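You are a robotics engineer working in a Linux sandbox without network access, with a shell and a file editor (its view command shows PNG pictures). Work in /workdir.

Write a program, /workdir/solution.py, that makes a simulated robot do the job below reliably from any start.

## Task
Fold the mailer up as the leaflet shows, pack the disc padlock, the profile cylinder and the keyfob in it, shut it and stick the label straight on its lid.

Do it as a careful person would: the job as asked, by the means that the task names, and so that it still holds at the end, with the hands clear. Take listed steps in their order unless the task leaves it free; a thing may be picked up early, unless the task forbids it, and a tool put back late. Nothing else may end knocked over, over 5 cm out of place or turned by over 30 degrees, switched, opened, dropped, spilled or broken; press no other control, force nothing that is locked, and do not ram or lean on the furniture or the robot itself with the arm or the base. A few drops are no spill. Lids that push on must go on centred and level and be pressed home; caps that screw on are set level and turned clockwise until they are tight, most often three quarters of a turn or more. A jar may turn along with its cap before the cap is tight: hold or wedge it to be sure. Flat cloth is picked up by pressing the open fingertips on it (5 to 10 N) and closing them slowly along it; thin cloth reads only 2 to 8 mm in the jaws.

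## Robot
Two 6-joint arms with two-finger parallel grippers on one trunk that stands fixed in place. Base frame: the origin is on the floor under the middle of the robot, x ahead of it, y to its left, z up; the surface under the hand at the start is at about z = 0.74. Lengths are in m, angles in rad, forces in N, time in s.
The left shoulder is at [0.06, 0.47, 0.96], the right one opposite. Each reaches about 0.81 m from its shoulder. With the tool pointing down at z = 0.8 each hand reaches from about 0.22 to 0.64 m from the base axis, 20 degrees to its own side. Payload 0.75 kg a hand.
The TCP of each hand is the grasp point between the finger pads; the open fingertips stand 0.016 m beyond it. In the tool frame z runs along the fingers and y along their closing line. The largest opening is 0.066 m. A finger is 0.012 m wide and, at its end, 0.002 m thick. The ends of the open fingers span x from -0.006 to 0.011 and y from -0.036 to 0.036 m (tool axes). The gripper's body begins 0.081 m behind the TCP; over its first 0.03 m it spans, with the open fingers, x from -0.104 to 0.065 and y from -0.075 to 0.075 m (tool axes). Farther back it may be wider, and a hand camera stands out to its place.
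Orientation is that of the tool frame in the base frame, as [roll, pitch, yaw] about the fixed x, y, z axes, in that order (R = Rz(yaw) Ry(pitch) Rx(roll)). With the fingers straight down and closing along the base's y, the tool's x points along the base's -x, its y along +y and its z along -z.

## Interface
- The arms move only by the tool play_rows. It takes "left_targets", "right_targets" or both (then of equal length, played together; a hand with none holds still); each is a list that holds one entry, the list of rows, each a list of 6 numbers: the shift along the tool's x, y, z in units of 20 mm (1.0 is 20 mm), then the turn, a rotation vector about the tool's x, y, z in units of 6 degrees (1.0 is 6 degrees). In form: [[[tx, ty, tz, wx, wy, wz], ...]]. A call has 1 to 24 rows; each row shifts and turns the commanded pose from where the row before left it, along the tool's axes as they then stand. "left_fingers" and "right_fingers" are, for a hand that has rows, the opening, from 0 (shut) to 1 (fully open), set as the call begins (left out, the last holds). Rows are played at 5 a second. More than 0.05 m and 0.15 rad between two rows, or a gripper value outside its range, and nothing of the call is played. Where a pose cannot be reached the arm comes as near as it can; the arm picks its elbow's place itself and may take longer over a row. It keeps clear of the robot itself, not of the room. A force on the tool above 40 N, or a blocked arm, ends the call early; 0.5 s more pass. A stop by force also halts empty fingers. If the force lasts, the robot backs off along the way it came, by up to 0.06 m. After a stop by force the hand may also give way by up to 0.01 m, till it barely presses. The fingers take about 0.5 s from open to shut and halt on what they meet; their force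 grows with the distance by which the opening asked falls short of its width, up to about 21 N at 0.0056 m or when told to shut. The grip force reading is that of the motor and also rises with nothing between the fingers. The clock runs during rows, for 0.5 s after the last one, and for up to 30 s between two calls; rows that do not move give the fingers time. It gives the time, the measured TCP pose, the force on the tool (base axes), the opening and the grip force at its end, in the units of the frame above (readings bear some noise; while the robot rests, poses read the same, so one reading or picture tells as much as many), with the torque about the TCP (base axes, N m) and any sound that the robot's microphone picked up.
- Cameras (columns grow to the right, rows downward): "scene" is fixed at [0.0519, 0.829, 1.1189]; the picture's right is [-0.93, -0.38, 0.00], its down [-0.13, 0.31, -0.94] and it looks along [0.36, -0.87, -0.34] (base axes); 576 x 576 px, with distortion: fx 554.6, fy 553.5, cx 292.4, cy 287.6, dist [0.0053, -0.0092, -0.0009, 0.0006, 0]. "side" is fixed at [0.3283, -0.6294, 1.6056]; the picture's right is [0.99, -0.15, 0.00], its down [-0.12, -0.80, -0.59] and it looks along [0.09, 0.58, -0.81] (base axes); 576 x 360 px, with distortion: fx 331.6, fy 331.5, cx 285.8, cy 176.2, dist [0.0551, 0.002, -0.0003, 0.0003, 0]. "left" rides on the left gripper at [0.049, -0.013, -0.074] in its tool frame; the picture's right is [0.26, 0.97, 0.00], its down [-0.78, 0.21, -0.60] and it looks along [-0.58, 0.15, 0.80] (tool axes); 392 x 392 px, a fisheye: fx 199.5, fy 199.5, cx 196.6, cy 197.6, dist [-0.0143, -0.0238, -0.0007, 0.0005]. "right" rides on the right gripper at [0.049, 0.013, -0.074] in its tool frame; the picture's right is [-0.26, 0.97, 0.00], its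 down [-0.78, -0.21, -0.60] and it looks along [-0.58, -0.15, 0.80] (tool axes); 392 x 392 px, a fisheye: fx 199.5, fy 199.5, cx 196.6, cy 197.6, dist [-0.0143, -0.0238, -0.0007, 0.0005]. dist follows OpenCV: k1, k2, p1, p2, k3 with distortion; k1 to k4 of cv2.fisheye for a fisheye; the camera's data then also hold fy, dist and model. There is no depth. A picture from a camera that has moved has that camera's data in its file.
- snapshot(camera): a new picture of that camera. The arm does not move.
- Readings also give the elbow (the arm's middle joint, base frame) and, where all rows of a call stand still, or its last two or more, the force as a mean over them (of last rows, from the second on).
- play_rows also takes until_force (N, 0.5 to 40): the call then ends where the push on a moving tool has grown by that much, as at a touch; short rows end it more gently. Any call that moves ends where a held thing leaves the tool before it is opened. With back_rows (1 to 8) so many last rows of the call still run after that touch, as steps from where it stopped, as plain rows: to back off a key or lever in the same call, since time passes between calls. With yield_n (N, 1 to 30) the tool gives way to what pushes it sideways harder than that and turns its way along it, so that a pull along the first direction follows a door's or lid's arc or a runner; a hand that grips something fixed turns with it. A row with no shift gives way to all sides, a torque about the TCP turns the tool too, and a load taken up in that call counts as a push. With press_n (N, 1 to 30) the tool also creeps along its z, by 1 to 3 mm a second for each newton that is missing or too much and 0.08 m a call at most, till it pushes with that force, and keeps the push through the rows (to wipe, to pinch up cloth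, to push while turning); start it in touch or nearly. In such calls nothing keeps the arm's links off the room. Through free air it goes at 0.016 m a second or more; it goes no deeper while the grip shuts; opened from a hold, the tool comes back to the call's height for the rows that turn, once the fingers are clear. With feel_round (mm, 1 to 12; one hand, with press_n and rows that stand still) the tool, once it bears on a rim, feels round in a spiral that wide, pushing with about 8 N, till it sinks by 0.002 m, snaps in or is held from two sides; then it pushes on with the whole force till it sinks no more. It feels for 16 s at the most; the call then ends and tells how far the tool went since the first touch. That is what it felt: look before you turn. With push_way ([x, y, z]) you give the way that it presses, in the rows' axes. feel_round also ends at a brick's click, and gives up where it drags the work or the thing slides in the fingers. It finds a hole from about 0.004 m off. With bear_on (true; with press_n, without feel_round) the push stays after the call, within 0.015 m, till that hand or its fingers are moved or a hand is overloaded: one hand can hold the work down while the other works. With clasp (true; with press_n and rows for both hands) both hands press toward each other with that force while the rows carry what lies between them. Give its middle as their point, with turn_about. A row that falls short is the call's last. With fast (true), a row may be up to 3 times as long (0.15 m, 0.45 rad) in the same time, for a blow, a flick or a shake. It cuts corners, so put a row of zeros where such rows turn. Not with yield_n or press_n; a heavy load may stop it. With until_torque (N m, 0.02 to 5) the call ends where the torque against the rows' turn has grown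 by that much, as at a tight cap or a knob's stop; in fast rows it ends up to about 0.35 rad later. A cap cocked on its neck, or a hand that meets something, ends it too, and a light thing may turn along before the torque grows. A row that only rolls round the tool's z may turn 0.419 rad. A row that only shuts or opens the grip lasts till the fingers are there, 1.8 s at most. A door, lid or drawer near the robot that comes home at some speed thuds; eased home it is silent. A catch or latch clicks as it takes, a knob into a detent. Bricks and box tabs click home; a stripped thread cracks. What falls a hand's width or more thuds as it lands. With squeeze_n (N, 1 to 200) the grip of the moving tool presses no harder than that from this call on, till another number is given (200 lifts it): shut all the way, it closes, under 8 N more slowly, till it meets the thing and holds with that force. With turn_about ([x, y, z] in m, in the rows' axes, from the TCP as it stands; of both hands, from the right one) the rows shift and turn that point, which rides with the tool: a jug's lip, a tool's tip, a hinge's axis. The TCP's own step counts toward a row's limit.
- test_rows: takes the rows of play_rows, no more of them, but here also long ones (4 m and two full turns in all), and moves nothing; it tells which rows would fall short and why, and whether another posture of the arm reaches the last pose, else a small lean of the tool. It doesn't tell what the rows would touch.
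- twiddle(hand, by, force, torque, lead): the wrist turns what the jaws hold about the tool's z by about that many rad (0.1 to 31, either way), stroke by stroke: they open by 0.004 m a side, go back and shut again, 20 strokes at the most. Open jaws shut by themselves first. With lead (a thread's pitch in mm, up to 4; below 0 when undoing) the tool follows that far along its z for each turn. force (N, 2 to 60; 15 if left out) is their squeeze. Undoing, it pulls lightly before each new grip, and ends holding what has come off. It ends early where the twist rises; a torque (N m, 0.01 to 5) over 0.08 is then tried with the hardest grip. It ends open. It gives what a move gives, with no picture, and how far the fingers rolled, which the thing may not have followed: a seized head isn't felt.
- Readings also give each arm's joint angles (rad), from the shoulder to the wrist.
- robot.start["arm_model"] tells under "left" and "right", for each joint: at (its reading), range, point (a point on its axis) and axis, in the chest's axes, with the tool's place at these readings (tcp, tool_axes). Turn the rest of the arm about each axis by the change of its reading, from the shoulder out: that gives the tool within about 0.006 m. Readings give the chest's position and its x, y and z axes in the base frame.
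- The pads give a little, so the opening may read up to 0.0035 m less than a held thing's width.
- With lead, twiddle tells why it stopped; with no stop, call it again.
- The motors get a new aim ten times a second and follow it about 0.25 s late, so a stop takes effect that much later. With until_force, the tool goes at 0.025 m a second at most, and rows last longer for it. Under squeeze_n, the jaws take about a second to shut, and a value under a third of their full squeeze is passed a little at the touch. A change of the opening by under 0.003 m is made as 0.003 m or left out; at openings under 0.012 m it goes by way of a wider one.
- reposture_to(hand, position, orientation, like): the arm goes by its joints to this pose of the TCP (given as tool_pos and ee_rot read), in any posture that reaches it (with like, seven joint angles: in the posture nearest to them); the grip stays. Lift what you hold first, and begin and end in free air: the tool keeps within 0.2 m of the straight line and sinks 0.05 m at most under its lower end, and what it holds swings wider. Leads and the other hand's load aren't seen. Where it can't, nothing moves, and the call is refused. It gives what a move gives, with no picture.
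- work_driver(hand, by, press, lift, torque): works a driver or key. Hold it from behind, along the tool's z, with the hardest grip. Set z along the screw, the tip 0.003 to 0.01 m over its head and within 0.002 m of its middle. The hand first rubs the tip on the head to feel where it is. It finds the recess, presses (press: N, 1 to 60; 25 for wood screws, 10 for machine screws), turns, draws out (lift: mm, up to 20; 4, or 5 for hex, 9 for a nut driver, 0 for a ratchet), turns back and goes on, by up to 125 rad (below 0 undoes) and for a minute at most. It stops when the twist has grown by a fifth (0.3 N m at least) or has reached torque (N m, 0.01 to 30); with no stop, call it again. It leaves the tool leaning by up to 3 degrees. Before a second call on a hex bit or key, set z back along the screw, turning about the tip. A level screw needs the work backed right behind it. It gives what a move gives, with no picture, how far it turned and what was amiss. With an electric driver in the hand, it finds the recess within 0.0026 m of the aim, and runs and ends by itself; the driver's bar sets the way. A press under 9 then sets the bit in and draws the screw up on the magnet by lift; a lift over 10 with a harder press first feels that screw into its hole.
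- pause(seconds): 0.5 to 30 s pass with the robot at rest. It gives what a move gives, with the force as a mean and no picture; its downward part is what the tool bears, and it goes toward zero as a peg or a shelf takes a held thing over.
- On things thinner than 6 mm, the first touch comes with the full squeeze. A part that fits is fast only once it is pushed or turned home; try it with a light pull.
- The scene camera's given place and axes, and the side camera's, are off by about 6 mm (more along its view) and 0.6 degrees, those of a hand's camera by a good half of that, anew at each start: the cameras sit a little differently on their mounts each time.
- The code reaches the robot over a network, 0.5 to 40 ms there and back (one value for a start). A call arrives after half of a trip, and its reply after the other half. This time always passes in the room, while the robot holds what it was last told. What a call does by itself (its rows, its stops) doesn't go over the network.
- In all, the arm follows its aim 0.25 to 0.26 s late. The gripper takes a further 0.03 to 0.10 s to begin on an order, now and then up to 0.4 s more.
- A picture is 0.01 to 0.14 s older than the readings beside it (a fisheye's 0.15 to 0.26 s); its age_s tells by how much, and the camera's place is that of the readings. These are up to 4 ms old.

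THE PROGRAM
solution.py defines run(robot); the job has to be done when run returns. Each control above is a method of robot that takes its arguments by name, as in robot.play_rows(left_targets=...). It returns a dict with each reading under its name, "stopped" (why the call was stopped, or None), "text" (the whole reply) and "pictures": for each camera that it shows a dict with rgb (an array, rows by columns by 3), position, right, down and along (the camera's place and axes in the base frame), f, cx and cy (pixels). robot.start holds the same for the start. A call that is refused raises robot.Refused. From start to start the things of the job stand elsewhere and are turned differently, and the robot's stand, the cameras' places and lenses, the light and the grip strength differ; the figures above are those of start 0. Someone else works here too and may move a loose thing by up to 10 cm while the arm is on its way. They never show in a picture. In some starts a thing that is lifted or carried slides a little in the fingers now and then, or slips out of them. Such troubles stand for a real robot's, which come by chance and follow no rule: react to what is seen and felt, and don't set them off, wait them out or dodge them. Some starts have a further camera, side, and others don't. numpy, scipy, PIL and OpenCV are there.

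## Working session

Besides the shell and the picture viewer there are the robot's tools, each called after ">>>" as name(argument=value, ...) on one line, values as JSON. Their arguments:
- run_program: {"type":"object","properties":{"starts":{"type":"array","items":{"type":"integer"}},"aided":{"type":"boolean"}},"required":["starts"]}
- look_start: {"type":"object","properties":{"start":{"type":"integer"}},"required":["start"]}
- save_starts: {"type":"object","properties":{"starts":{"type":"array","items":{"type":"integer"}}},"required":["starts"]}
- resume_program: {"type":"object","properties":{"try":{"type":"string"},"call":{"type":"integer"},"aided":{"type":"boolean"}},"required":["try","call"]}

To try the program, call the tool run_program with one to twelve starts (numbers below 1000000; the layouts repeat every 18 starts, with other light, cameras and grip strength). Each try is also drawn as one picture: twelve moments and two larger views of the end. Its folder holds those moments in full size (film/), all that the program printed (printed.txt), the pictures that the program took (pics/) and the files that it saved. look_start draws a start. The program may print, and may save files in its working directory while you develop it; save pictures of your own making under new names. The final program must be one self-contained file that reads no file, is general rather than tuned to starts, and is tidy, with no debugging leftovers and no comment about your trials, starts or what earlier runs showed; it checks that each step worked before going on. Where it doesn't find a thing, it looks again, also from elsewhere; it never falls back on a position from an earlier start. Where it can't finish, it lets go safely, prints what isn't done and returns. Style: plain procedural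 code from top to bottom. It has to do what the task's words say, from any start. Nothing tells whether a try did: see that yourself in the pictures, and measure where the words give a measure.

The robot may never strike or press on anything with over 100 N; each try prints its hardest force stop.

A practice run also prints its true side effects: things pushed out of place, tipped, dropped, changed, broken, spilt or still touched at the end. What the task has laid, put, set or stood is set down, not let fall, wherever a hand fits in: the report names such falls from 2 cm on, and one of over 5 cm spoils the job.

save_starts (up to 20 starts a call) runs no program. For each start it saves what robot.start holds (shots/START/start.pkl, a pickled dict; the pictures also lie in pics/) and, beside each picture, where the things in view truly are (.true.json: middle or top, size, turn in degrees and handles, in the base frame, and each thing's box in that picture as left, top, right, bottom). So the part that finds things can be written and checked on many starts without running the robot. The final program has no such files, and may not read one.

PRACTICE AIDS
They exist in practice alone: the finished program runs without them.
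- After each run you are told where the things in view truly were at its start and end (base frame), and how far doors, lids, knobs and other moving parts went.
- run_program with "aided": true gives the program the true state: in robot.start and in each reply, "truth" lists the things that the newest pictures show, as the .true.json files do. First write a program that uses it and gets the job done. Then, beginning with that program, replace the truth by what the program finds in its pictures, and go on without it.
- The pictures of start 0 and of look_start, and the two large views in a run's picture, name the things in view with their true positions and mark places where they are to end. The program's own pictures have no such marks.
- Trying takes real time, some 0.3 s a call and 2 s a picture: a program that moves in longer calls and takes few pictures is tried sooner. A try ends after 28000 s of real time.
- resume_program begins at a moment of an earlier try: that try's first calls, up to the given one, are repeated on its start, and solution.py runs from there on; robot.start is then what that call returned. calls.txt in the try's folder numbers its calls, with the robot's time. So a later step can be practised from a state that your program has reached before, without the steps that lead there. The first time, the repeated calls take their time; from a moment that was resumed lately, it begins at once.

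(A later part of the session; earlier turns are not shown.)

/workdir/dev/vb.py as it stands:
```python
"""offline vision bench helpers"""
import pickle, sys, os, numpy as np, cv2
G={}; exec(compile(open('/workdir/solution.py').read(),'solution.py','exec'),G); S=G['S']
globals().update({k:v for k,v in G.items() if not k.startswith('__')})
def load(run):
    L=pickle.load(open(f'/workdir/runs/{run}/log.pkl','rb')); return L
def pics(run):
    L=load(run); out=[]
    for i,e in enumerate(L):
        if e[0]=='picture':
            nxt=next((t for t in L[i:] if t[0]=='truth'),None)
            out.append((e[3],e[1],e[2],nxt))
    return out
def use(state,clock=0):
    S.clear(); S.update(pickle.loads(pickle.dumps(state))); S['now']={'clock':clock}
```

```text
truly, at the start (base frame, m): mailer middle [0.279, 0.025, 0.741], turned -89.0 degrees; disc padlock middle [0.32, 0.392, 0.749], turned -54.0 degrees; mailer inside top [0.283, 0.025, 0.743], turned -89.0 degrees; profile cylinder middle [0.503, 0.36, 0.748], turned 54.0 degrees; keyfob middle [0.478, 0.262, 0.748], turned -86.0 degrees; label middle [0.48, -0.379, 0.815], turned -125.0 degrees; mailer left inner wall middle [0.275, 0.235, 0.741], turned to 0.0 degrees (shut 90.0, open 0.0); mailer left wall top middle [0.276, 0.199, 0.741], turned to 0.0 degrees (shut 90.0, open 0.0); mailer back wall middle [0.374, 0.027, 0.741], turned to -0.0 degrees (shut 90.0, open 0.0); mailer right back ear middle [0.376, -0.1, 0.741], turned to 0.0 degrees (shut 90.0, open 0.0); mailer left back ear middle [0.37, 0.155, 0.741], turned to 0.0 degrees (shut 90.0, open 0.0); mailer left outer wall middle [0.276, 0.162, 0.741], turned to 0.0 degrees (shut 90.0, open 0.0); mailer right outer wall middle [0.282, -0.112, 0.741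], turned to 0.0 degrees (shut 90.0, open 0.0); mailer right lid wing middle [0.471, -0.088, 0.741], turned to 0.0 degrees (shut 90.0, open 0.0); mailer lid middle [0.468, 0.029, 0.741], turned to -0.0 degrees (shut 90.0, open 0.0); mailer right wall top middle [0.283, -0.149, 0.741], turned to 0.0 degrees (shut 90.0, open 0.0)
truly, at the end (base frame, m): mailer middle [0.396, 0.081, 0.741], turned -85.0 degrees; disc padlock middle [0.395, 0.08, 0.752], turned 95.0 degrees; mailer inside top [0.4, 0.081, 0.743], turned -85.0 degrees; profile cylinder middle [0.397, 0.021, 0.751], turned -175.0 degrees; keyfob middle [0.39, 0.139, 0.751], turned -174.0 degrees; label middle [0.397, 0.062, 0.808], turned -86.0 degrees; mailer left wall top middle [0.387, 0.181, 0.808], turned to 91.3 degrees (shut 90.0, open 0.0); mailer lid middle [0.396, 0.081, 0.806], turned to 91.5 degrees (shut 90.0, open 0.0); mailer left lid wing middle [0.389, 0.172, 0.781], turned to 92.2 degrees (shut 90.0, open 0.0); mailer left inner wall middle [0.387, 0.177, 0.775], turned to 88.1 degrees (shut 90.0, open 0.0); mailer left outer wall middle [0.387, 0.184, 0.775], turned to 89.6 degrees (shut 90.0, open 0.0); mailer left front ear middle [0.353, 0.178, 0.774], turned to 89.5 degrees (shut 90.0, open 0.0); mailer left back ear middle [0.42, 0.184, 0.773], turned to 89.6 degrees (shut 90.0, open 0.0); mailer right wall top middle [0.404, -0.019, 0.808], turned to 91.8 degrees (shut 90.0, open 0.0); mailer back wall middle [0.457, 0.086, 0.775], turned to 90.7 degrees (shut 90.0, open 0.0); mailer front wall middle [0.334, 0.076, 0.775], turned to 89.4 degrees (shut 90.0, open 0.0)
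truly, parts that move: mailer left inner wall turns from 90 (shut) to 0 (open) degrees: 0 at the start, 0 to 110.8 on the way, 88.1 at the end; mailer left wall top turns from 90 (shut) to 0 (open) degrees: 0 at the start, -0.1 to 98.8 on the way, 91.3 at the end; mailer back wall turns from 90 (shut) to 0 (open) degrees: -0 at the start, -0 to 91.1 on the way, 90.7 at the end; mailer right back ear turns from 90 (shut) to 0 (open) degrees: 0 at the start, -13.5 to 163.8 on the way, 89.6 at the end; mailer left back ear turns from 90 (shut) to 0 (open) degrees: 0 at the start, -13.5 to 163.4 on the way, 89.6 at the end; mailer left outer wall turns from 90 (shut) to 0 (open) degrees: 0 at the start, -0.1 to 90.4 on the way, 89.6 at the end; mailer right outer wall turns from 90 (shut) to 0 (open) degrees: 0 at the start, -3.6 to 90.4 on the way, 89.6 at the end; mailer right lid wing turns from 90 (shut) to 0 (open) degrees: 0 at the start, 0 to 167.4 on the way, 99.7 at the end
time 1422.8 retries []

start 53: the program ran to its end; ended at 1368 s after 939 calls; force stops 0; side effects: none; picture: runs/095_start53/film.png
truly, at the start (base frame, m): mailer middle [0.284, 0.097, 0.741], turned -123.0 degrees; disc padlock middle [0.458, 0.31, 0.749], turned -139.0 degrees; mailer inside top [0.287, 0.095, 0.743], turned -123.0 degrees; profile cylinder middle [0.618, 0.405, 0.748], turned 127.0 degrees; keyfob middle [0.623, 0.213, 0.748], turned 121.0 degrees; label middle [0.517, -0.266, 0.815], turned -94.0 degrees; mailer left inner wall middle [0.397, 0.274, 0.741], turned to 0.0 degrees (shut 90.0, open 0.0); mailer right back ear middle [0.294, -0.06, 0.741], turned to 0.0 degrees (shut 90.0, open 0.0); mailer left wall top middle [0.377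, 0.244, 0.741], turned to 0.0 degrees (shut 90.0, open 0.0); mailer right lid wing middle [0.38, -0.103, 0.741], turned to 0.0 degrees (shut 90.0, open 0.0); mailer left outer wall middle [0.358, 0.213, 0.741], turned to 0.0 degrees (shut 90.0, open 0.0); mailer back wall middle [0.364, 0.046, 0.741], turned to -0.0 degrees (shut 90.0, open 0.0); mailer lid middle [0.443, -0.004, 0.741], turned to -0.0 degrees (shut 90.0, open 0.0); mailer left front ear middle [0.274, 0.255, 0.741], turned to -0.0 degrees (shut 90.0, open 0.0); mailer left back ear middle [0.431, 0.154, 0.741], turned to 0.0 degrees (shut 90.0, open 0.0); mailer right outer wall middle [0.21, -0.018, 0.741], turned to 0.0 degrees (shut 90.0, open 0.0)
truly, at the end (base frame, m): mailer middle [0.4, 0.084, 0.741], turned -88.0 degrees; disc padlock middle [0.398, 0.083, 0.752], turned 96.0 degrees; mailer inside top [0.404, 0.085, 0.743], turned -88.0 degrees; profile cylinder middle [0.399, 0.027, 0.751], turned 2.0 degrees; keyfob middle [0.397, 0.142, 0.751], turned 2.0 degrees; label middle [0.404, 0.062, 0.808], turned -89.0 degrees; mailer left wall top middle [0.397, 0.185, 0.808], turned to 91.7 degrees (shut 90.0, open 0.0); mailer lid middle [0.401, 0.084, 0.806], turned to 91.5 degrees (shut 90.0, open 0.0); mailer left lid wing middle [0.398, 0.174, 0.781], turned to 95.7 degrees (shut 90.0, open 0.0); mailer left inner wall middle [0.397, 0.181, 0.775], turned to 87.7 degrees (shut 90.0, open 0.0); mailer left outer wall middle [0.397, 0.188, 0.775], turned to 89.6 degrees (shut 90.0, open 0.0); mailer left front ear middle [0.362, 0.183, 0.774], turned to 89.5 degrees (shut 90.0, open 0.0); mailer left back ear middle [0.43, 0.186, 0.773], turned to 89.6 degrees (shut 90.0, open 0.0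); mailer right wall top middle [0.403, -0.016, 0.808], turned to 93.7 degrees (shut 90.0, open 0.0); mailer back wall middle [0.461, 0.086, 0.775], turned to 90.7 degrees (shut 90.0, open 0.0); mailer front wall middle [0.338, 0.082, 0.775], turned to 89.4 degrees (shut 90.0, open 0.0)
truly, parts that move: mailer left inner wall turns from 90 (shut) to 0 (open) degrees: 0 at the start, 0 to 111 on the way, 87.7 at the end; mailer right back ear turns from 90 (shut) to 0 (open) degrees: 0 at the start, -16.2 to 163.1 on the way, 89.6 at the end; mailer left wall top turns from 90 (shut) to 0 (open) degrees: 0 at the start, 0 to 97.5 on the way, 91.7 at the end; mailer right lid wing turns from 90 (shut) to 0 (open) degrees: 0 at the start, 0 to 163.4 on the way, 97.5 at the end; mailer left outer wall turns from 90 (shut) to 0 (open) degrees: 0 at the start, -0.1 to 90.5 on the way, 89.6 at the end; mailer back wall turns from 90 (shut) to 0 (open) degrees: -0 at the start, -0 to 91.1 on the way, 90.7 at the end; mailer lid turns from 90 (shut) to 0 (open) degrees: -0 at the start, -11.4 to 91.5 on the way, 91.5 at the end; mailer left front ear turns from 90 (shut) to 0 (open) degrees: -0 at the start, -41 to 165.2 on the way, 89.5 at the end
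time 1367.7 retries []

start 55: the program ran to its end; ended at 1411 s after 952 calls; force stops 0; side effects: none; picture: runs/095_start55/film.png
truly, at the start (base frame, m): mailer middle [0.328, 0.007, 0.741], turned -119.0 degrees; disc padlock middle [0.646, 0.17, 0.749], turned 54.0 degrees; mailer inside top [0.332, 0.005, 0.743], turned -119.0 degrees; profile cylinder middle [0.367, 0.352, 0.748], turned 133.0 degrees; keyfob middle [0.605, 0.354, 0.748], turned -87.0 degrees; label middle [0.628, -0.393, 0.815], turned -56.0 degrees; mailer left inner wall middle [0.429, 0.191, 0.741], turned to 0.0 degrees (shut 90.0, open 0.0); mailer left front ear middle [0.307, 0.164, 0.741], turned to -0.0 degrees (shut 90.0, open 0.0); mailer left wall top middle [0.411, 0.16, 0.741], turned to 0.0 degrees (shut 90.0, open 0.0); mailer left outer wall middle [0.394, 0.127, 0.741], turned to 0.0 degrees (shut 90.0, open 0.0); mailer right outer wall middle [0.263, -0.114, 0.741], turned to 0.0 degrees (shut 90.0, open 0.0); mailer right front ear middle [0.185, -0.061, 0.741], turned to -0.0 degrees (shut 90.0, open 0.0); mailer right wall top middle [0.245, -0.146, 0.741], turned to 0.0 degrees (shut 90.0, open 0.0); mailer front wall middle [0.245, 0.052, 0.741], turned to 0.0 degrees (shut 90.0, open 0.0); mailer right back ear middle [0.35, -0.15, 0.741], turned to 0.0 degrees (shut 90.0, open 0.0); mailer back wall middle [0.412, -0.039, 0.741], turned to -0.0 degrees (shut 90.0, open 0.0)
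truly, at the end (base frame, m): mailer middle [0.405, 0.088, 0.741], turned -87.0 degrees; disc padlock middle [0.409, 0.085, 0.752], turned -86.0 degrees; mailer inside top [0.409, 0.089, 0.743], turned -87.0 degrees; profile cylinder middle [0.409, 0.029, 0.751], turned 2.0 degrees; keyfob middle [0.404, 0.144, 0.751], turned -178.0 degrees; label middle [0.407, 0.065, 0.808], turned -88.0 degrees; mailer left wall top middle [0.4, 0.188, 0.808], turned to 91.3 degrees (shut 90.0, open 0.0); mailer lid middle [0.406, 0.088, 0.806], turned to 91.5 degrees (shut 90.0, open 0.0); mailer left lid wing middle [0.402, 0.178, 0.781], turned to 95.1 degrees (shut 90.0, open 0.0); mailer left inner wall middle [0.401, 0.185, 0.775], turned to 88.1 degrees (shut 90.0, open 0.0); mailer left outer wall middle [0.4, 0.192, 0.775], turned to 89.6 degrees (shut 90.0, open 0.0); mailer left front ear middle [0.366, 0.187, 0.774], turned to 89.5 degrees (shut 90.0, open 0.0); mailer left back ear middle [0.434, 0.19, 0.773], turned to 89.6 degrees (shut 90.0, open 0.0); mailer right wall top middle [0.41, -0.012, 0.808], turned to 93.1 degrees (shut 90.0, open 0.0); mailer back wall middle [0.466, 0.091, 0.775], turned to 90.7 degrees (shut 90.0, open 0.0); mailer front wall middle [0.344, 0.085, 0.775], turned to 89.4 degrees (shut 90.0, open 0.0)
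truly, parts that move: mailer left inner wall turns from 90 (shut) to 0 (open) degrees: 0 at the start, 0 to 110.7 on the way, 88.1 at the end; mailer left front ear turns from 90 (shut) to 0 (open) degrees: -0 at the start, -40.7 to 167.1 on the way, 89.5 at the end; mailer left wall top turns from 90 (shut) to 0 (open) degrees: 0 at the start, -0.1 to 97.9 on the way, 91.3 at the end; mailer left outer wall turns from 90 (shut) to 0 (open) degrees: 0 at the start, 0 to 90.5 on the way, 89.6 at the end; mailer right outer wall turns from 90 (shut) to 0 (open) degrees: 0 at the start, -1.9 to 90.4 on the way, 89.6 at the end; mailer right front ear turns from 90 (shut) to 0 (open) degrees: -0 at the start, -12.6 to 167 on the way, 89.5 at the end; mailer right wall top turns from 90 (shut) to 0 (open) degrees: 0 at the start, -0.1 to 98 on the way, 93.1 at the end; mailer front wall turns from 90 (shut) to 0 (open) degrees: 0 at the start, 0 to 92.2 on the way, 89.4 at the end
time 1411.3 retries []
```

```bash
cd /workdir; tail -42 runs/095_start51/notes.txt | cut -c1-260; echo; grep -n '!' runs/095_start*/notes.txt | cut -c1-300
```

```text
  828  l 828: -30 101 20.0 err -1.7 0.6 -2.0 F 2 -2 -9 w 8.1
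  831 0 l 831: -31 100 14.6 err -0.9 -0.1 -1.4 F 0 0 9 w 9.0
  833 2 l 833: -31 100 6.9 err -1.7 -0.1 -4.1 F 5 -6 18 w 8.7
  839 2 l 839: -27 99 6.6 err 0.7 -0.9 -1.4 F -4 3 1 w 15.6
  853 share left 0.87 fit032 [ 0.383  0.092 -0.064]  63/80
  861 share right 0.92 fit033 [ 0.383  0.09  -0.061]  0/0
  861 est left outer wall 122/139 back=91 front=89 LOW=90 LWT=80 LIW=100 LBE=90 LFE=90 RBE=87 RFE=86
  870 2 l 870: -4 99 69.1 err -0.4 1.7 -1.9 F 3 -2 19 w 0.0
  874 == step 12 lifting the right side
  924 share right 0.89 fit034 [ 0.379  0.09  -0.072]  52/56
  932 share left 0.87 fit035 [ 0.378  0.09  -0.075]  0/0
  932 est right outer wall 98/103 back=90 front=90 LOW=90 LWT=90 LIW=90 LBE=90 LFE=90 ROW=40 RWT=2 RIW=9 RBE=91 RFE=89
  932 == step 13 rolling the right side in
  987  r 987: -32 -99 18.1 err -3.9 1.7 -3.9 F 4 8 -10 w 8.1
  990 2 r 990: -32 -98 11.1 err 0.6 0.3 -3.0 F 1 2 7 w 9.0
  995 2 r 995: -31 -102 3.1 err -3.1 -1.2 -4.9 F -5 -6 1 w 15.9
 1010 share right 0.92 fit036 [ 0.374  0.09  -0.075]  64/82
 1018 share left 0.91 fit037 [ 0.374  0.093 -0.081]  0/0
 1018 est right outer wall 123/141 back=91 front=90 LOW=90 LWT=90 LIW=90 LBE=90 LFE=90 LW=-3 ROW=90 RWT=80 RIW=100 RBE=90 RFE=90
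 1028 2 r 1028: -2 -97 69.1 err 0.9 0.2 -2.0 F 2 2 22 w 0.0
 1031 == step 14 packing the profile cylinder
 1043 pick profile cylinder 0.78 [0.32 0.52 0.  ] [0.32  0.519 3.142] 8
 1066 packed profile cylinder 0.65 [  3. -57.   0.]
 1066 == step 15 packing the keyfob
 1075 pick keyfob 0.9 [0.44 0.52 0.  ] [ 0.439  0.52  -0.035] 8
 1097 packed keyfob 0.85 [ 1. 55.  0.]
 1097 == step 16 packing the disc padlock
 1106 pick disc padlock 0.86 [0.52 0.44 0.  ] [0.519 0.441 3.142] 8
 1129 packed disc padlock 0.78 [ 3. -5.  0.]
 1129 == step 17 folding the right wing
 1185 share right 0.87 fit038 [ 0.374  0.09  -0.08 ]  16/29
 1194 share left 0.91 fit039 [ 0.373  0.092 -0.088]  0/0
 1194 est right wing 16/29 back=91 front=90 LOW=90 LWT=90 LIW=90 LBE=90 LFE=90 ROW=90 RWT=90 RIW=90 RBE=90 RFE=90 RW=91
 1194 == step 18 folding the left wing
 1242 refused left [ 0.5351  0.0418  1.4191 -0.0032  1.7349 -1.126 ] it found no way there; nothing moved
 1242 refused left [ 0.3074 -0.0439  1.5441 -1.0446  0.12    0.2591] it found no way there; nothing moved
 1244 refused left [ 0.3074 -0.0439  1.5441 -1.0446  0.12    0.2591] it found no way there; nothing moved
 1245 refused left [ 0.5351  0.0418  1.4191 -0.0032  1.7349 -1.126 ] it found no way there; nothing moved
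 1245 refused left [ 0.3608 -0.0088  1.4985 -0.8352  0.5176 -0.0411] it found no way there; nothing moved
 1245 refused left [ 0.2736 -0.0341  1.5382 -1.2511 -0.0911  0.5013] it found no way there; nothing moved
 1246    ! 1246.3 None ['heard: thud']
 1250 end

runs/095_start43/notes.txt:92: 1248    ! 1248.7 stopped in row 1 (left hand): the held thing left the tool; the commanded pose is now the measured one []
runs/095_start44/notes.txt:92: 1247    ! 1247.3 stopped in row 1 (left hand): the held thing left the tool; the commanded pose is now the measured one []
runs/095_start46/notes.txt:90: 1239    ! 1239.1 stopped in row 1 (left hand): the held thing left the tool; the commanded pose is now the measured one []
runs/095_start47/notes.txt:97: 1311    ! 1311.4 stopped in row 1 (left hand): the held thing left the tool; the commanded pose is now the measured one []
runs/095_start48/notes.txt:14:  105    ! 105.9 stopped in row 2 (left hand): the force on the tool passed its limit at 40 N (the readings are from after the stop); the commanded pose is now the measured one []
runs/095_start51/notes.txt:39:  507    ! 507.2 stopped in row 6 (left hand): the force on the tool passed its limit at 40 N (the readings are from after the stop); the commanded pose is now the measured one []
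runs/095_start51/notes.txt:96: 1246    ! 1246.3 None ['heard: thud']
runs/095_start53/notes.txt:92: 1227    ! 1227.6 stopped in row 1 (left hand): the held thing left the tool; the commanded pose is now the measured one []
runs/095_start53/notes.txt:93: 1228    ! 1228.7 stopped in row 1 (left hand): the held thing left the tool; the commanded pose is now the measured one []
runs/095_start55/notes.txt:98: 1268    ! 1268.1 stopped in row 1 (left hand): the held thing left the tool; the commanded pose is now the measured one []
```

View /workdir/runs/095_start51/film.png

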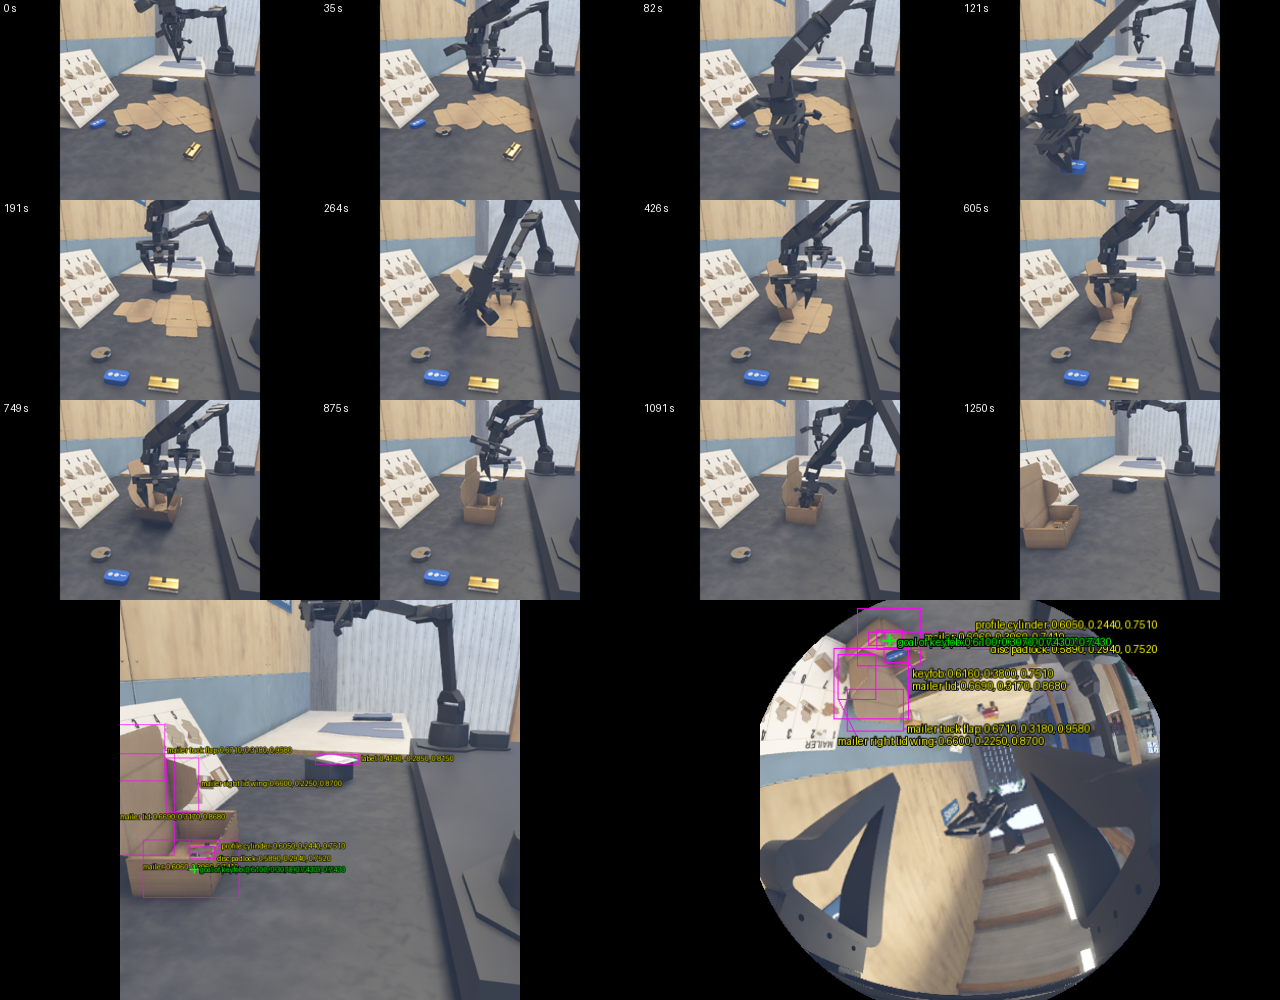

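```bash
cd /workdir/dev; cat lg2.py; python3 lg2.py 095_start51 1225 1251; tail -22 ../runs/095_start51/calls.txt | cut -c1-250; ls ../runs/095_start51 ../runs/095_start51/film
```

```text
"""lg2.py RUN t0 t1 : the hands' places in the mailer's frame, with the state of the first picture after t1 (or before t0)"""
from vb import *
import glob
G['note']=lambda *a:print(*a)
run=os.path.basename(sorted(glob.glob(f'/workdir/runs/{sys.argv[1]}*'),key=len)[0]); t0,t1=map(float,sys.argv[2:4]); L=load(run)
P=[e for e in L if e[0]=='picture']; use(next((e for e in P if e[3]>t0+0.5),P[-1])[2]); last={}
for e in L:
    if e[0]=='move' and t0<=e[1]['clock']<=t1:
        S['now']=e[1]; S['q']=e[2]
        for h in HANDS:
            v=np.r_[e[2][h],width(h)/10]
            if h not in last or abs(last[h]-v).max()>1e-4: show(h,'STOP' if e[1]['stopped'] else '')
            last[h]=v
 l 1225: 73 95 132.4 err 37.4 44.2 0.7 F -1 22 7 w 4.5
 r 1225: 90 -80 233.1 err 29.6 -23.7 -1.8 F -1 -13 9 w 1.8
 l 1236: 1 160 162.2 err -7.5 -13.8 -0.9 F 10 -12 -9 w 1.8
 r 1238: 60 -58 237.5 err 2.7 0.2 2.4 F 0 0 1 w 39.6
 r 1239: 58 -122 264.4 err 1.2 -0.7 -0.2 F 8 6 -2 w 39.6
 l 1241: 6 173 338.6 err 2.9 0.5 94.3 F 2 -1 -9 w 1.8
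 l 1242: 7 171 434.5 err 1.2 -2.5 95.8 F 3 0 -9 w 1.8
 l 1244: 153 178 538.7 err 133.8 -7.1 96.0 F 0 0 0 w 1.8
 l 1245: 156 176 537.6 err 3.8 -1.6 -0.5 F -8 1 -9 w 1.8
843 1216.0 s reposture_to
844 1216.9 s reposture_to
845 1217.8 s reposture_to
846 1219.4 s play_rows
847 1223.4 s play_rows
848 1224.3 s play_rows
849 1225.2 s play_rows
850 1233.7 s pause
851 1236.6 s play_rows
852 1237.5 s play_rows
853 1238.6 s play_rows
854 1239.7 s play_rows
855 1240.7 s reposture_to
856 1241.6 s reposture_to
857 1242.7 s reposture_to
858 1244.3 s reposture_to
859 1245.1 s reposture_to
860 1246.3 s play_rows
861 1247.0 s reposture_to
862 1248.2 s play_rows
863 1249.2 s reposture_to
864 1250.2 s reposture_to
../runs/095_start51:
calls.txt
ck_0.pkl
ck_1.pkl
ck_10.pkl
ck_11.pkl
ck_12.pkl
ck_13.pkl
ck_14.pkl
ck_15.pkl
ck_16.pkl
ck_17.pkl
ck_18.pkl
ck_2.pkl
ck_3.pkl
ck_4.pkl
ck_5.pkl
ck_6.pkl
ck_7.pkl
ck_8.pkl
ck_9.pkl
film
film.png
fit001.jpg
fit002.jpg
fit003.jpg
fit004.jpg
fit005.jpg
fit006.jpg
fit007.jpg
fit008.jpg
fit009.jpg
fit010.jpg
fit011.jpg
fit012.jpg
fit013.jpg
fit014.jpg
fit015.jpg
fit016.jpg
fit017.jpg
fit018.jpg
fit019.jpg
fit020.jpg
fit021.jpg
fit022.jpg
fit023.jpg
fit024.jpg
fit025.jpg
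fit026.jpg
fit027.jpg
fit028.jpg
fit029.jpg
fit030.jpg
fit031.jpg
fit032.jpg
fit033.jpg
fit034.jpg
fit035.jpg
fit036.jpg
fit037.jpg
fit038.jpg
fit039.jpg
log.pkl
notes.txt
pics
printed.txt
solution.py

../runs/095_start51/film:
00_0s.png
01_35s.png
02_82s.png
03_121s.png
04_191s.png
05_264s.png
06_426s.png
07_605s.png
08_749s.png
09_875s.png
10_1091s.png
11_1250s.png
```

```bash
cd /workdir/dev; python3 lg2.py 095_start51 1194 1226; echo; python3 lg2.py 095_start50 1150 1235; grep -n "step 1[789]" ../runs/095_start50/notes.txt
```

```text
 l 1194: -25 200 108.3 err -0.3 0.3 -1.7 F 6 -4 -2 w 65.7
 r 1194: -25 -194 111.1 err 0.5 2.4 1.1 F 0 -1 -2 w 65.7
 r 1197: -26 -197 327.1 err 2.3 1.5 124.1 F -9 -10 -7 w 65.7
 r 1201: 59 -117 435.2 err 87.9 56.3 103.0 F 10 7 4 w 65.7
 r 1202: 56 -120 341.9 err -3.1 -2.5 -93.4 F 9 6 1 w 65.7
 r 1203: 52 -122 261.2 err -4.0 -1.6 -80.9 F 2 1 4 w 65.7
 r 1204: 52 -94 251.0 err -2.4 0.6 -0.9 F -7 -5 1 w 54.9
 r 1204: 53 -58 234.3 err -1.6 0.6 -0.6 F -7 -6 1 w 54.9
 r 1206: 54 -57 234.5 err -0.6 1.0 -0.4 F -6 -7 1 w 1.8
 r 1208: 57 -57 234.5 err -0.4 1.0 -0.5 F 0 -1 6 w 1.8
 l 1210: -26 198 322.5 err 2.4 -1.6 112.4 F 1 0 -3 w 65.7
 l 1214: 73 183 444.2 err 97.8 -6.6 116.5 F -8 0 -4 w 65.7
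 l 1216: 76 184 351.6 err 2.5 0.9 -92.5 F 3 0 2 w 65.7
 l 1216: 76 186 259.4 err 0.1 1.8 -92.0 F 0 0 3 w 65.7
 l 1217: 77 187 165.6 err 0.5 1.2 -93.6 F 1 0 3 w 65.7
 l 1219: 76 132 138.1 err -1.6 -1.6 -1.8 F -1 1 3 w 1.8
 l 1223: 72 98 132.2 err 32.0 40.9 0.4 F -5 22 9 w 4.5
 l 1224: 73 95 132.4 err 37.3 44.5 0.7 F -4 23 7 w 4.5
 l 1225: 73 95 132.4 err 37.4 44.2 0.7 F -1 22 7 w 4.5

 l 1153: 43 49 130.9 err -2.8 -2.2 -1.5 F -4 4 4 w 0.0
 r 1153: 64 -57 235.1 err 0.3 2.7 0.0 F -1 0 6 w 1.9
 l 1154: 47 52 132.8 err -1.7 -1.6 -1.1 F -1 0 -7 w 0.0
 l 1155: 47 50 135.4 err -0.9 -2.8 1.8 F 1 -2 -2 w 0.0
 l 1167: 10 172 163.2 err -0.0 -0.3 -0.9 F 6 -1 -4 w 0.0
 r 1169: 65 -59 234.4 err 1.8 1.1 -0.6 F -1 0 1 w 40.0
 r 1170: 65 -123 263.9 err 1.5 0.1 -0.7 F 10 6 -1 w 40.0
 l 1172: 9 170 342.7 err 2.5 -1.8 95.3 F 1 0 -4 w 0.0
 l 1173: 11 169 436.9 err 1.6 -1.1 94.1 F 0 -1 -4 w 0.0
 l 1177: -26 200 329.7 err -34.0 13.4 -102.1 F -6 3 -4 w 0.0
 l 1178: -26 199 221.5 err 0.4 -0.7 -108.2 F 0 -1 2 w 0.0
 l 1179: -26 200 109.1 err -0.5 0.7 -112.4 F 0 0 3 w 0.0
 l 1180: -26 200 108.8 err -1.2 0.3 -1.2 F 4 -3 -3 w 65.9
 r 1183: 68 -121 447.5 err -0.6 0.9 111.9 F -12 -7 -7 w 40.0
 r 1187: -22 -196 315.5 err -85.0 -62.3 -126.4 F 11 13 5 w 40.0
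 r 1188: -27 -199 205.1 err -4.9 -3.7 -110.3 F 9 11 1 w 40.0
 r 1189: -27 -200 107.7 err -0.4 -1.1 -97.4 F 1 0 3 w 40.0
 r 1191: -27 -200 108.5 err -1.0 -0.3 -1.6 F 5 5 -3 w 65.9
 r 1193: -23 -200 324.9 err 3.5 2.3 124.5 F -9 -12 -8 w 65.9
 r 1198: 71 -120 448.4 err 89.0 67.9 117.8 F -10 -5 -5 w 65.9
 r 1199: 72 -120 337.9 err 1.4 -0.4 -110.1 F 12 8 2 w 65.9
 r 1200: 66 -124 259.0 err -5.6 -3.8 -78.9 F 1 1 4 w 65.9
 r 1201: 66 -95 252.7 err -1.4 1.9 1.0 F -9 -6 0 w 54.8
 r 1201: 66 -60 235.7 err -0.7 0.5 0.9 F -8 -7 0 w 54.8
 r 1203: 68 -59 236.7 err 0.7 1.5 1.9 F -10 -7 0 w 1.9
 r 1209: -21 -59 155.5 err -0.4 1.8 -2.6 F 0 -1 6 w 1.9
 l 1211: -25 199 322.7 err 3.2 -1.7 113.1 F 1 0 -4 w 65.9
 l 1212: -4 189 329.1 err 21.2 -9.3 6.5 F -8 3 -4 w 65.9
 l 1213: -2 188 213.9 err 1.5 -0.4 -115.2 F 1 0 3 w 65.9
 l 1214: -1 190 214.9 err 0.3 0.8 -0.0 F 7 -5 0 w 65.9
 l 1217: -8 49 344.6 err 3.0 -138.4 23.3 F -12 9 -7 w 65.9
 l 1218: 20 23 274.9 err 29.5 -24.5 -69.7 F -2 2 1 w 65.9
 l 1219: 34 9 204.3 err 15.2 -13.2 -70.6 F 0 -1 3 w 65.9
 l 1221: 13 -0 151.9 err 0.8 0.0 -1.2 F 13 -12 0 w 65.9
 l 1222: 13 -0 151.8 err 0.8 0.0 -1.3 F 13 -12 -1 w 61.0
 r 1224: -22 -59 158.4 err -1.2 1.5 0.0 F -1 0 2 w 10.0
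 r 1225: -47 -124 144.0 err -0.5 0.1 -0.1 F 3 4 -8 w 9.7
 r 1226: -57 -151 217.3 err 0.1 0.8 -0.9 F 3 3 -7 w 9.7
 l 1227: 14 -2 156.4 err 1.0 -1.2 4.8 F 8 -6 1 w 55.6
 l 1229: 15 -2 154.8 err 0.4 -1.1 4.7 F 11 -9 4 w 50.8
 l 1230: 15 -2 154.7 err -0.0 -1.8 6.1 F 7 -7 3 w 49.4
 l 1231: 16 -2 152.8 err -0.9 -1.9 5.5 F 4 -3 1 w 45.9
 l 1233: 11 -3 148.0 err 1.3 -2.1 6.0 F 7 -6 2 w 45.6
 l 1234: 4 -2 142.8 err 1.4 -1.7 6.8 F 8 -7 3 w 44.0
 l 1235: -3 -3 136.4 err 1.5 -2.2 7.2 F 5 -7 4 w 44.0
82: 1059 == step 17 folding the right wing
86: 1124 == step 18 folding the left wing
90: 1191 == step 19 shutting the lid
```

```bash
cd /workdir/dev; sed -n 8,22p ../runs/095_start48/notes.txt | cut -c1-220; python3 lg2.py 095_start48 98 112; echo; sed -n 34,46p ../runs/095_start51/notes.txt | cut -c1-220; python3 lg2.py 095_start51 480 530
```

```text
   35 share right 1.0 fit007 [0.338 0.002 0.446]  0/0
   35 share right 0.96 fit008 [0.339 0.001 0.448]  0/0
   35 == step 1 clearing room to fold
   57 survey {'disc padlock': array([0.734, 0.692, 0.4  , 1.396]), 'profile cylinder': array([0.774, 0.547, 0.305, 2.513]), 'keyfob': array([0.753, 0.686, 0.211, 0.209])}
   67 pick profile cylinder 0.75 [0.547 0.305 2.513] [0.545 0.302 2.548] 8
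   89 pick keyfob 0.84 [0.686 0.211 0.209] [0.687 0.213 0.244] -40
  105    ! 105.9 stopped in row 2 (left hand): the force on the tool passed its limit at 40 N (the readings are from after the stop); the commanded pose is now the measured one []
  108 == step 2 squaring the blank up
  135 share left 0.94 fit009 [0.318 0.039 0.102]  0/0
  142 share right 0.93 fit010 [0.319 0.039 0.105]  0/0
  162 share left 0.93 fit011 [ 0.302  0.051 -0.001]  0/0
  165 share right 0.94 fit012 [0.303 0.051 0.002]  0/0
  165 == step 3 raising the back wall
  290 share left 0.78 fit013 [0.298 0.054 0.021]  38/38
  298 share right 0.73 fit014 [0.298 0.052 0.021]  0/0
 l 101: 160 406 26.9 err 48.8 -62.6 -0.9 F 8 2 -7 w 34.8
 r 101: 60 -349 236.7 err -0.4 -0.3 0.9 F 1 1 -1 w 66.0
 l 103: 127 455 13.0 err -2.1 -1.0 -0.7 F -4 -1 4 w 34.8
 l 105: 134 453 5.4 err -1.2 2.6 -0.2 F -8 -2 18 w 34.8
STOP l 105: 134 453 4.9 err -1.2 2.4 -0.8 F 0 1 0 w 40.8
 l 107: 122 462 21.5 err -0.6 -0.9 -0.8 F 6 2 -7 w 40.8
 r 107: 60 -350 237.0 err 0.0 0.0 0.0 F 0 -1 0 w 66.0
 l 108: 93 492 58.1 err 0.5 0.2 -1.1 F 4 3 -5 w 40.8
 l 110: 95 487 281.1 err 3.3 -0.3 115.5 F 0 -2 -4 w 40.8
 l 111: 98 487 397.5 err 2.6 0.3 116.3 F 0 -1 -4 w 40.8

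  433 == step 6 folding the right back ear
  478 share right 0.86 fit022 [ 0.393  0.094 -0.091]  23/28
  486 share left 0.87 fit023 [ 0.393  0.096 -0.091]  0/0
  486 est right back ear 47/52 back=74 lid=2 LBE=90 LW=2 RBE=96
  486 == step 7 raising the front wall
  507    ! 507.2 stopped in row 6 (left hand): the force on the tool passed its limit at 40 N (the readings are from after the stop); the commanded pose is now the measured one []
  592 share left 0.84 fit024 [ 0.396  0.094 -0.063]  87/114
  600 share right 0.85 fit025 [ 0.397  0.091 -0.059]  0/0
  600 est front 192/238 back=74 front=87 LBE=97 LFE=-9 RBE=91 RFE=-8
  600 == step 8 folding the left front ear
  641 share left 0.88 fit026 [ 0.394  0.093 -0.073]  16/23
  649 share right 0.86 fit027 [ 0.394  0.09  -0.07 ]  0/0
  649 est left front ear 24/32 back=74 front=87 LBE=93 LFE=92 LW=2 RBE=90 RFE=-8
 l 480: -22 214 278.3 err 0.2 -1.0 94.9 F 0 0 -4 w 49.8
 r 480: -26 -199 109.9 err -0.7 -0.4 0.0 F 7 8 -2 w 65.7
 l 481: -21 215 373.6 err 1.0 1.3 95.4 F 1 0 -4 w 49.8
 l 482: -27 200 329.9 err -7.5 -26.2 -42.3 F -6 3 -4 w 49.8
 l 484: -26 200 221.4 err 1.0 0.2 -108.5 F 0 0 2 w 49.8
 l 485: -26 201 109.0 err 0.2 0.8 -112.4 F 0 0 3 w 49.8
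 l 486: -26 200 109.6 err -1.0 0.3 -0.4 F 4 -2 -4 w 65.7
 r 488: -25 -199 327.3 err 2.2 0.8 125.5 F -10 -11 -8 w 65.7
 r 490: -43 -84 340.2 err -13.8 107.7 12.1 F -2 -5 -2 w 65.7
 r 491: -25 -49 225.7 err 21.5 32.9 -114.6 F 1 2 3 w 65.7
 r 492: -25 -49 102.7 err -0.3 -0.5 -123.0 F 1 1 3 w 65.7
 r 493: -26 -20 10.3 err -0.9 -0.7 -0.8 F -7 -11 3 w 0.0
 r 496: -25 -19 2.8 err -0.3 0.6 -0.3 F 2 4 16 w 0.0
 l 498: -25 198 321.9 err 3.6 -2.4 113.1 F 0 0 -4 w 65.7
 l 500: -96 136 335.2 err -72.9 -47.6 12.8 F 6 -4 3 w 65.7
 l 501: -98 136 220.5 err -2.1 0.6 -114.6 F 0 0 2 w 65.7
 l 502: -96 136 97.9 err 1.6 0.3 -122.6 F 1 0 4 w 65.7
 l 503: -97 135 15.5 err -1.0 0.2 0.4 F 0 -1 3 w 65.7
 l 505: -96 136 9.2 err -0.5 0.7 0.2 F -1 1 14 w 65.1
STOP l 507: -98 128 9.0 err -1.9 -1.2 -0.4 F -1 0 0 w 65.4
 l 512: -97 84 73.7 err -0.7 -0.3 -26.2 F 1 -1 -6 w 65.7
 r 512: -26 -18 2.9 err -0.6 -0.4 0.1 F 6 10 12 w 0.0
 l 515: -99 84 329.1 err 1.3 -2.6 121.0 F 1 -1 -4 w 65.7
 l 516: -100 147 377.1 err 4.8 68.3 45.0 F 7 -2 1 w 65.7
 l 518: -103 146 287.0 err -3.0 -0.4 -90.2 F 0 0 3 w 65.7
 l 519: -100 146 191.9 err 2.5 -0.4 -95.1 F 1 0 3 w 65.7
 l 520: -97 146 96.1 err 3.1 -0.0 -95.7 F 0 0 3 w 65.7
 l 520: -96 147 35.9 err 0.3 1.1 -0.3 F 1 0 2 w 65.7
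 l 522: -96 124 25.7 err -0.2 0.2 -0.6 F -4 3 3 w 65.7
 l 523: -102 120 26.4 err 4.2 -1.6 1.8 F 7 -4 0 w 1.8
 l 528: -77 133 39.6 err -4.6 1.2 -5.3 F 4 0 -14 w 2.1
```

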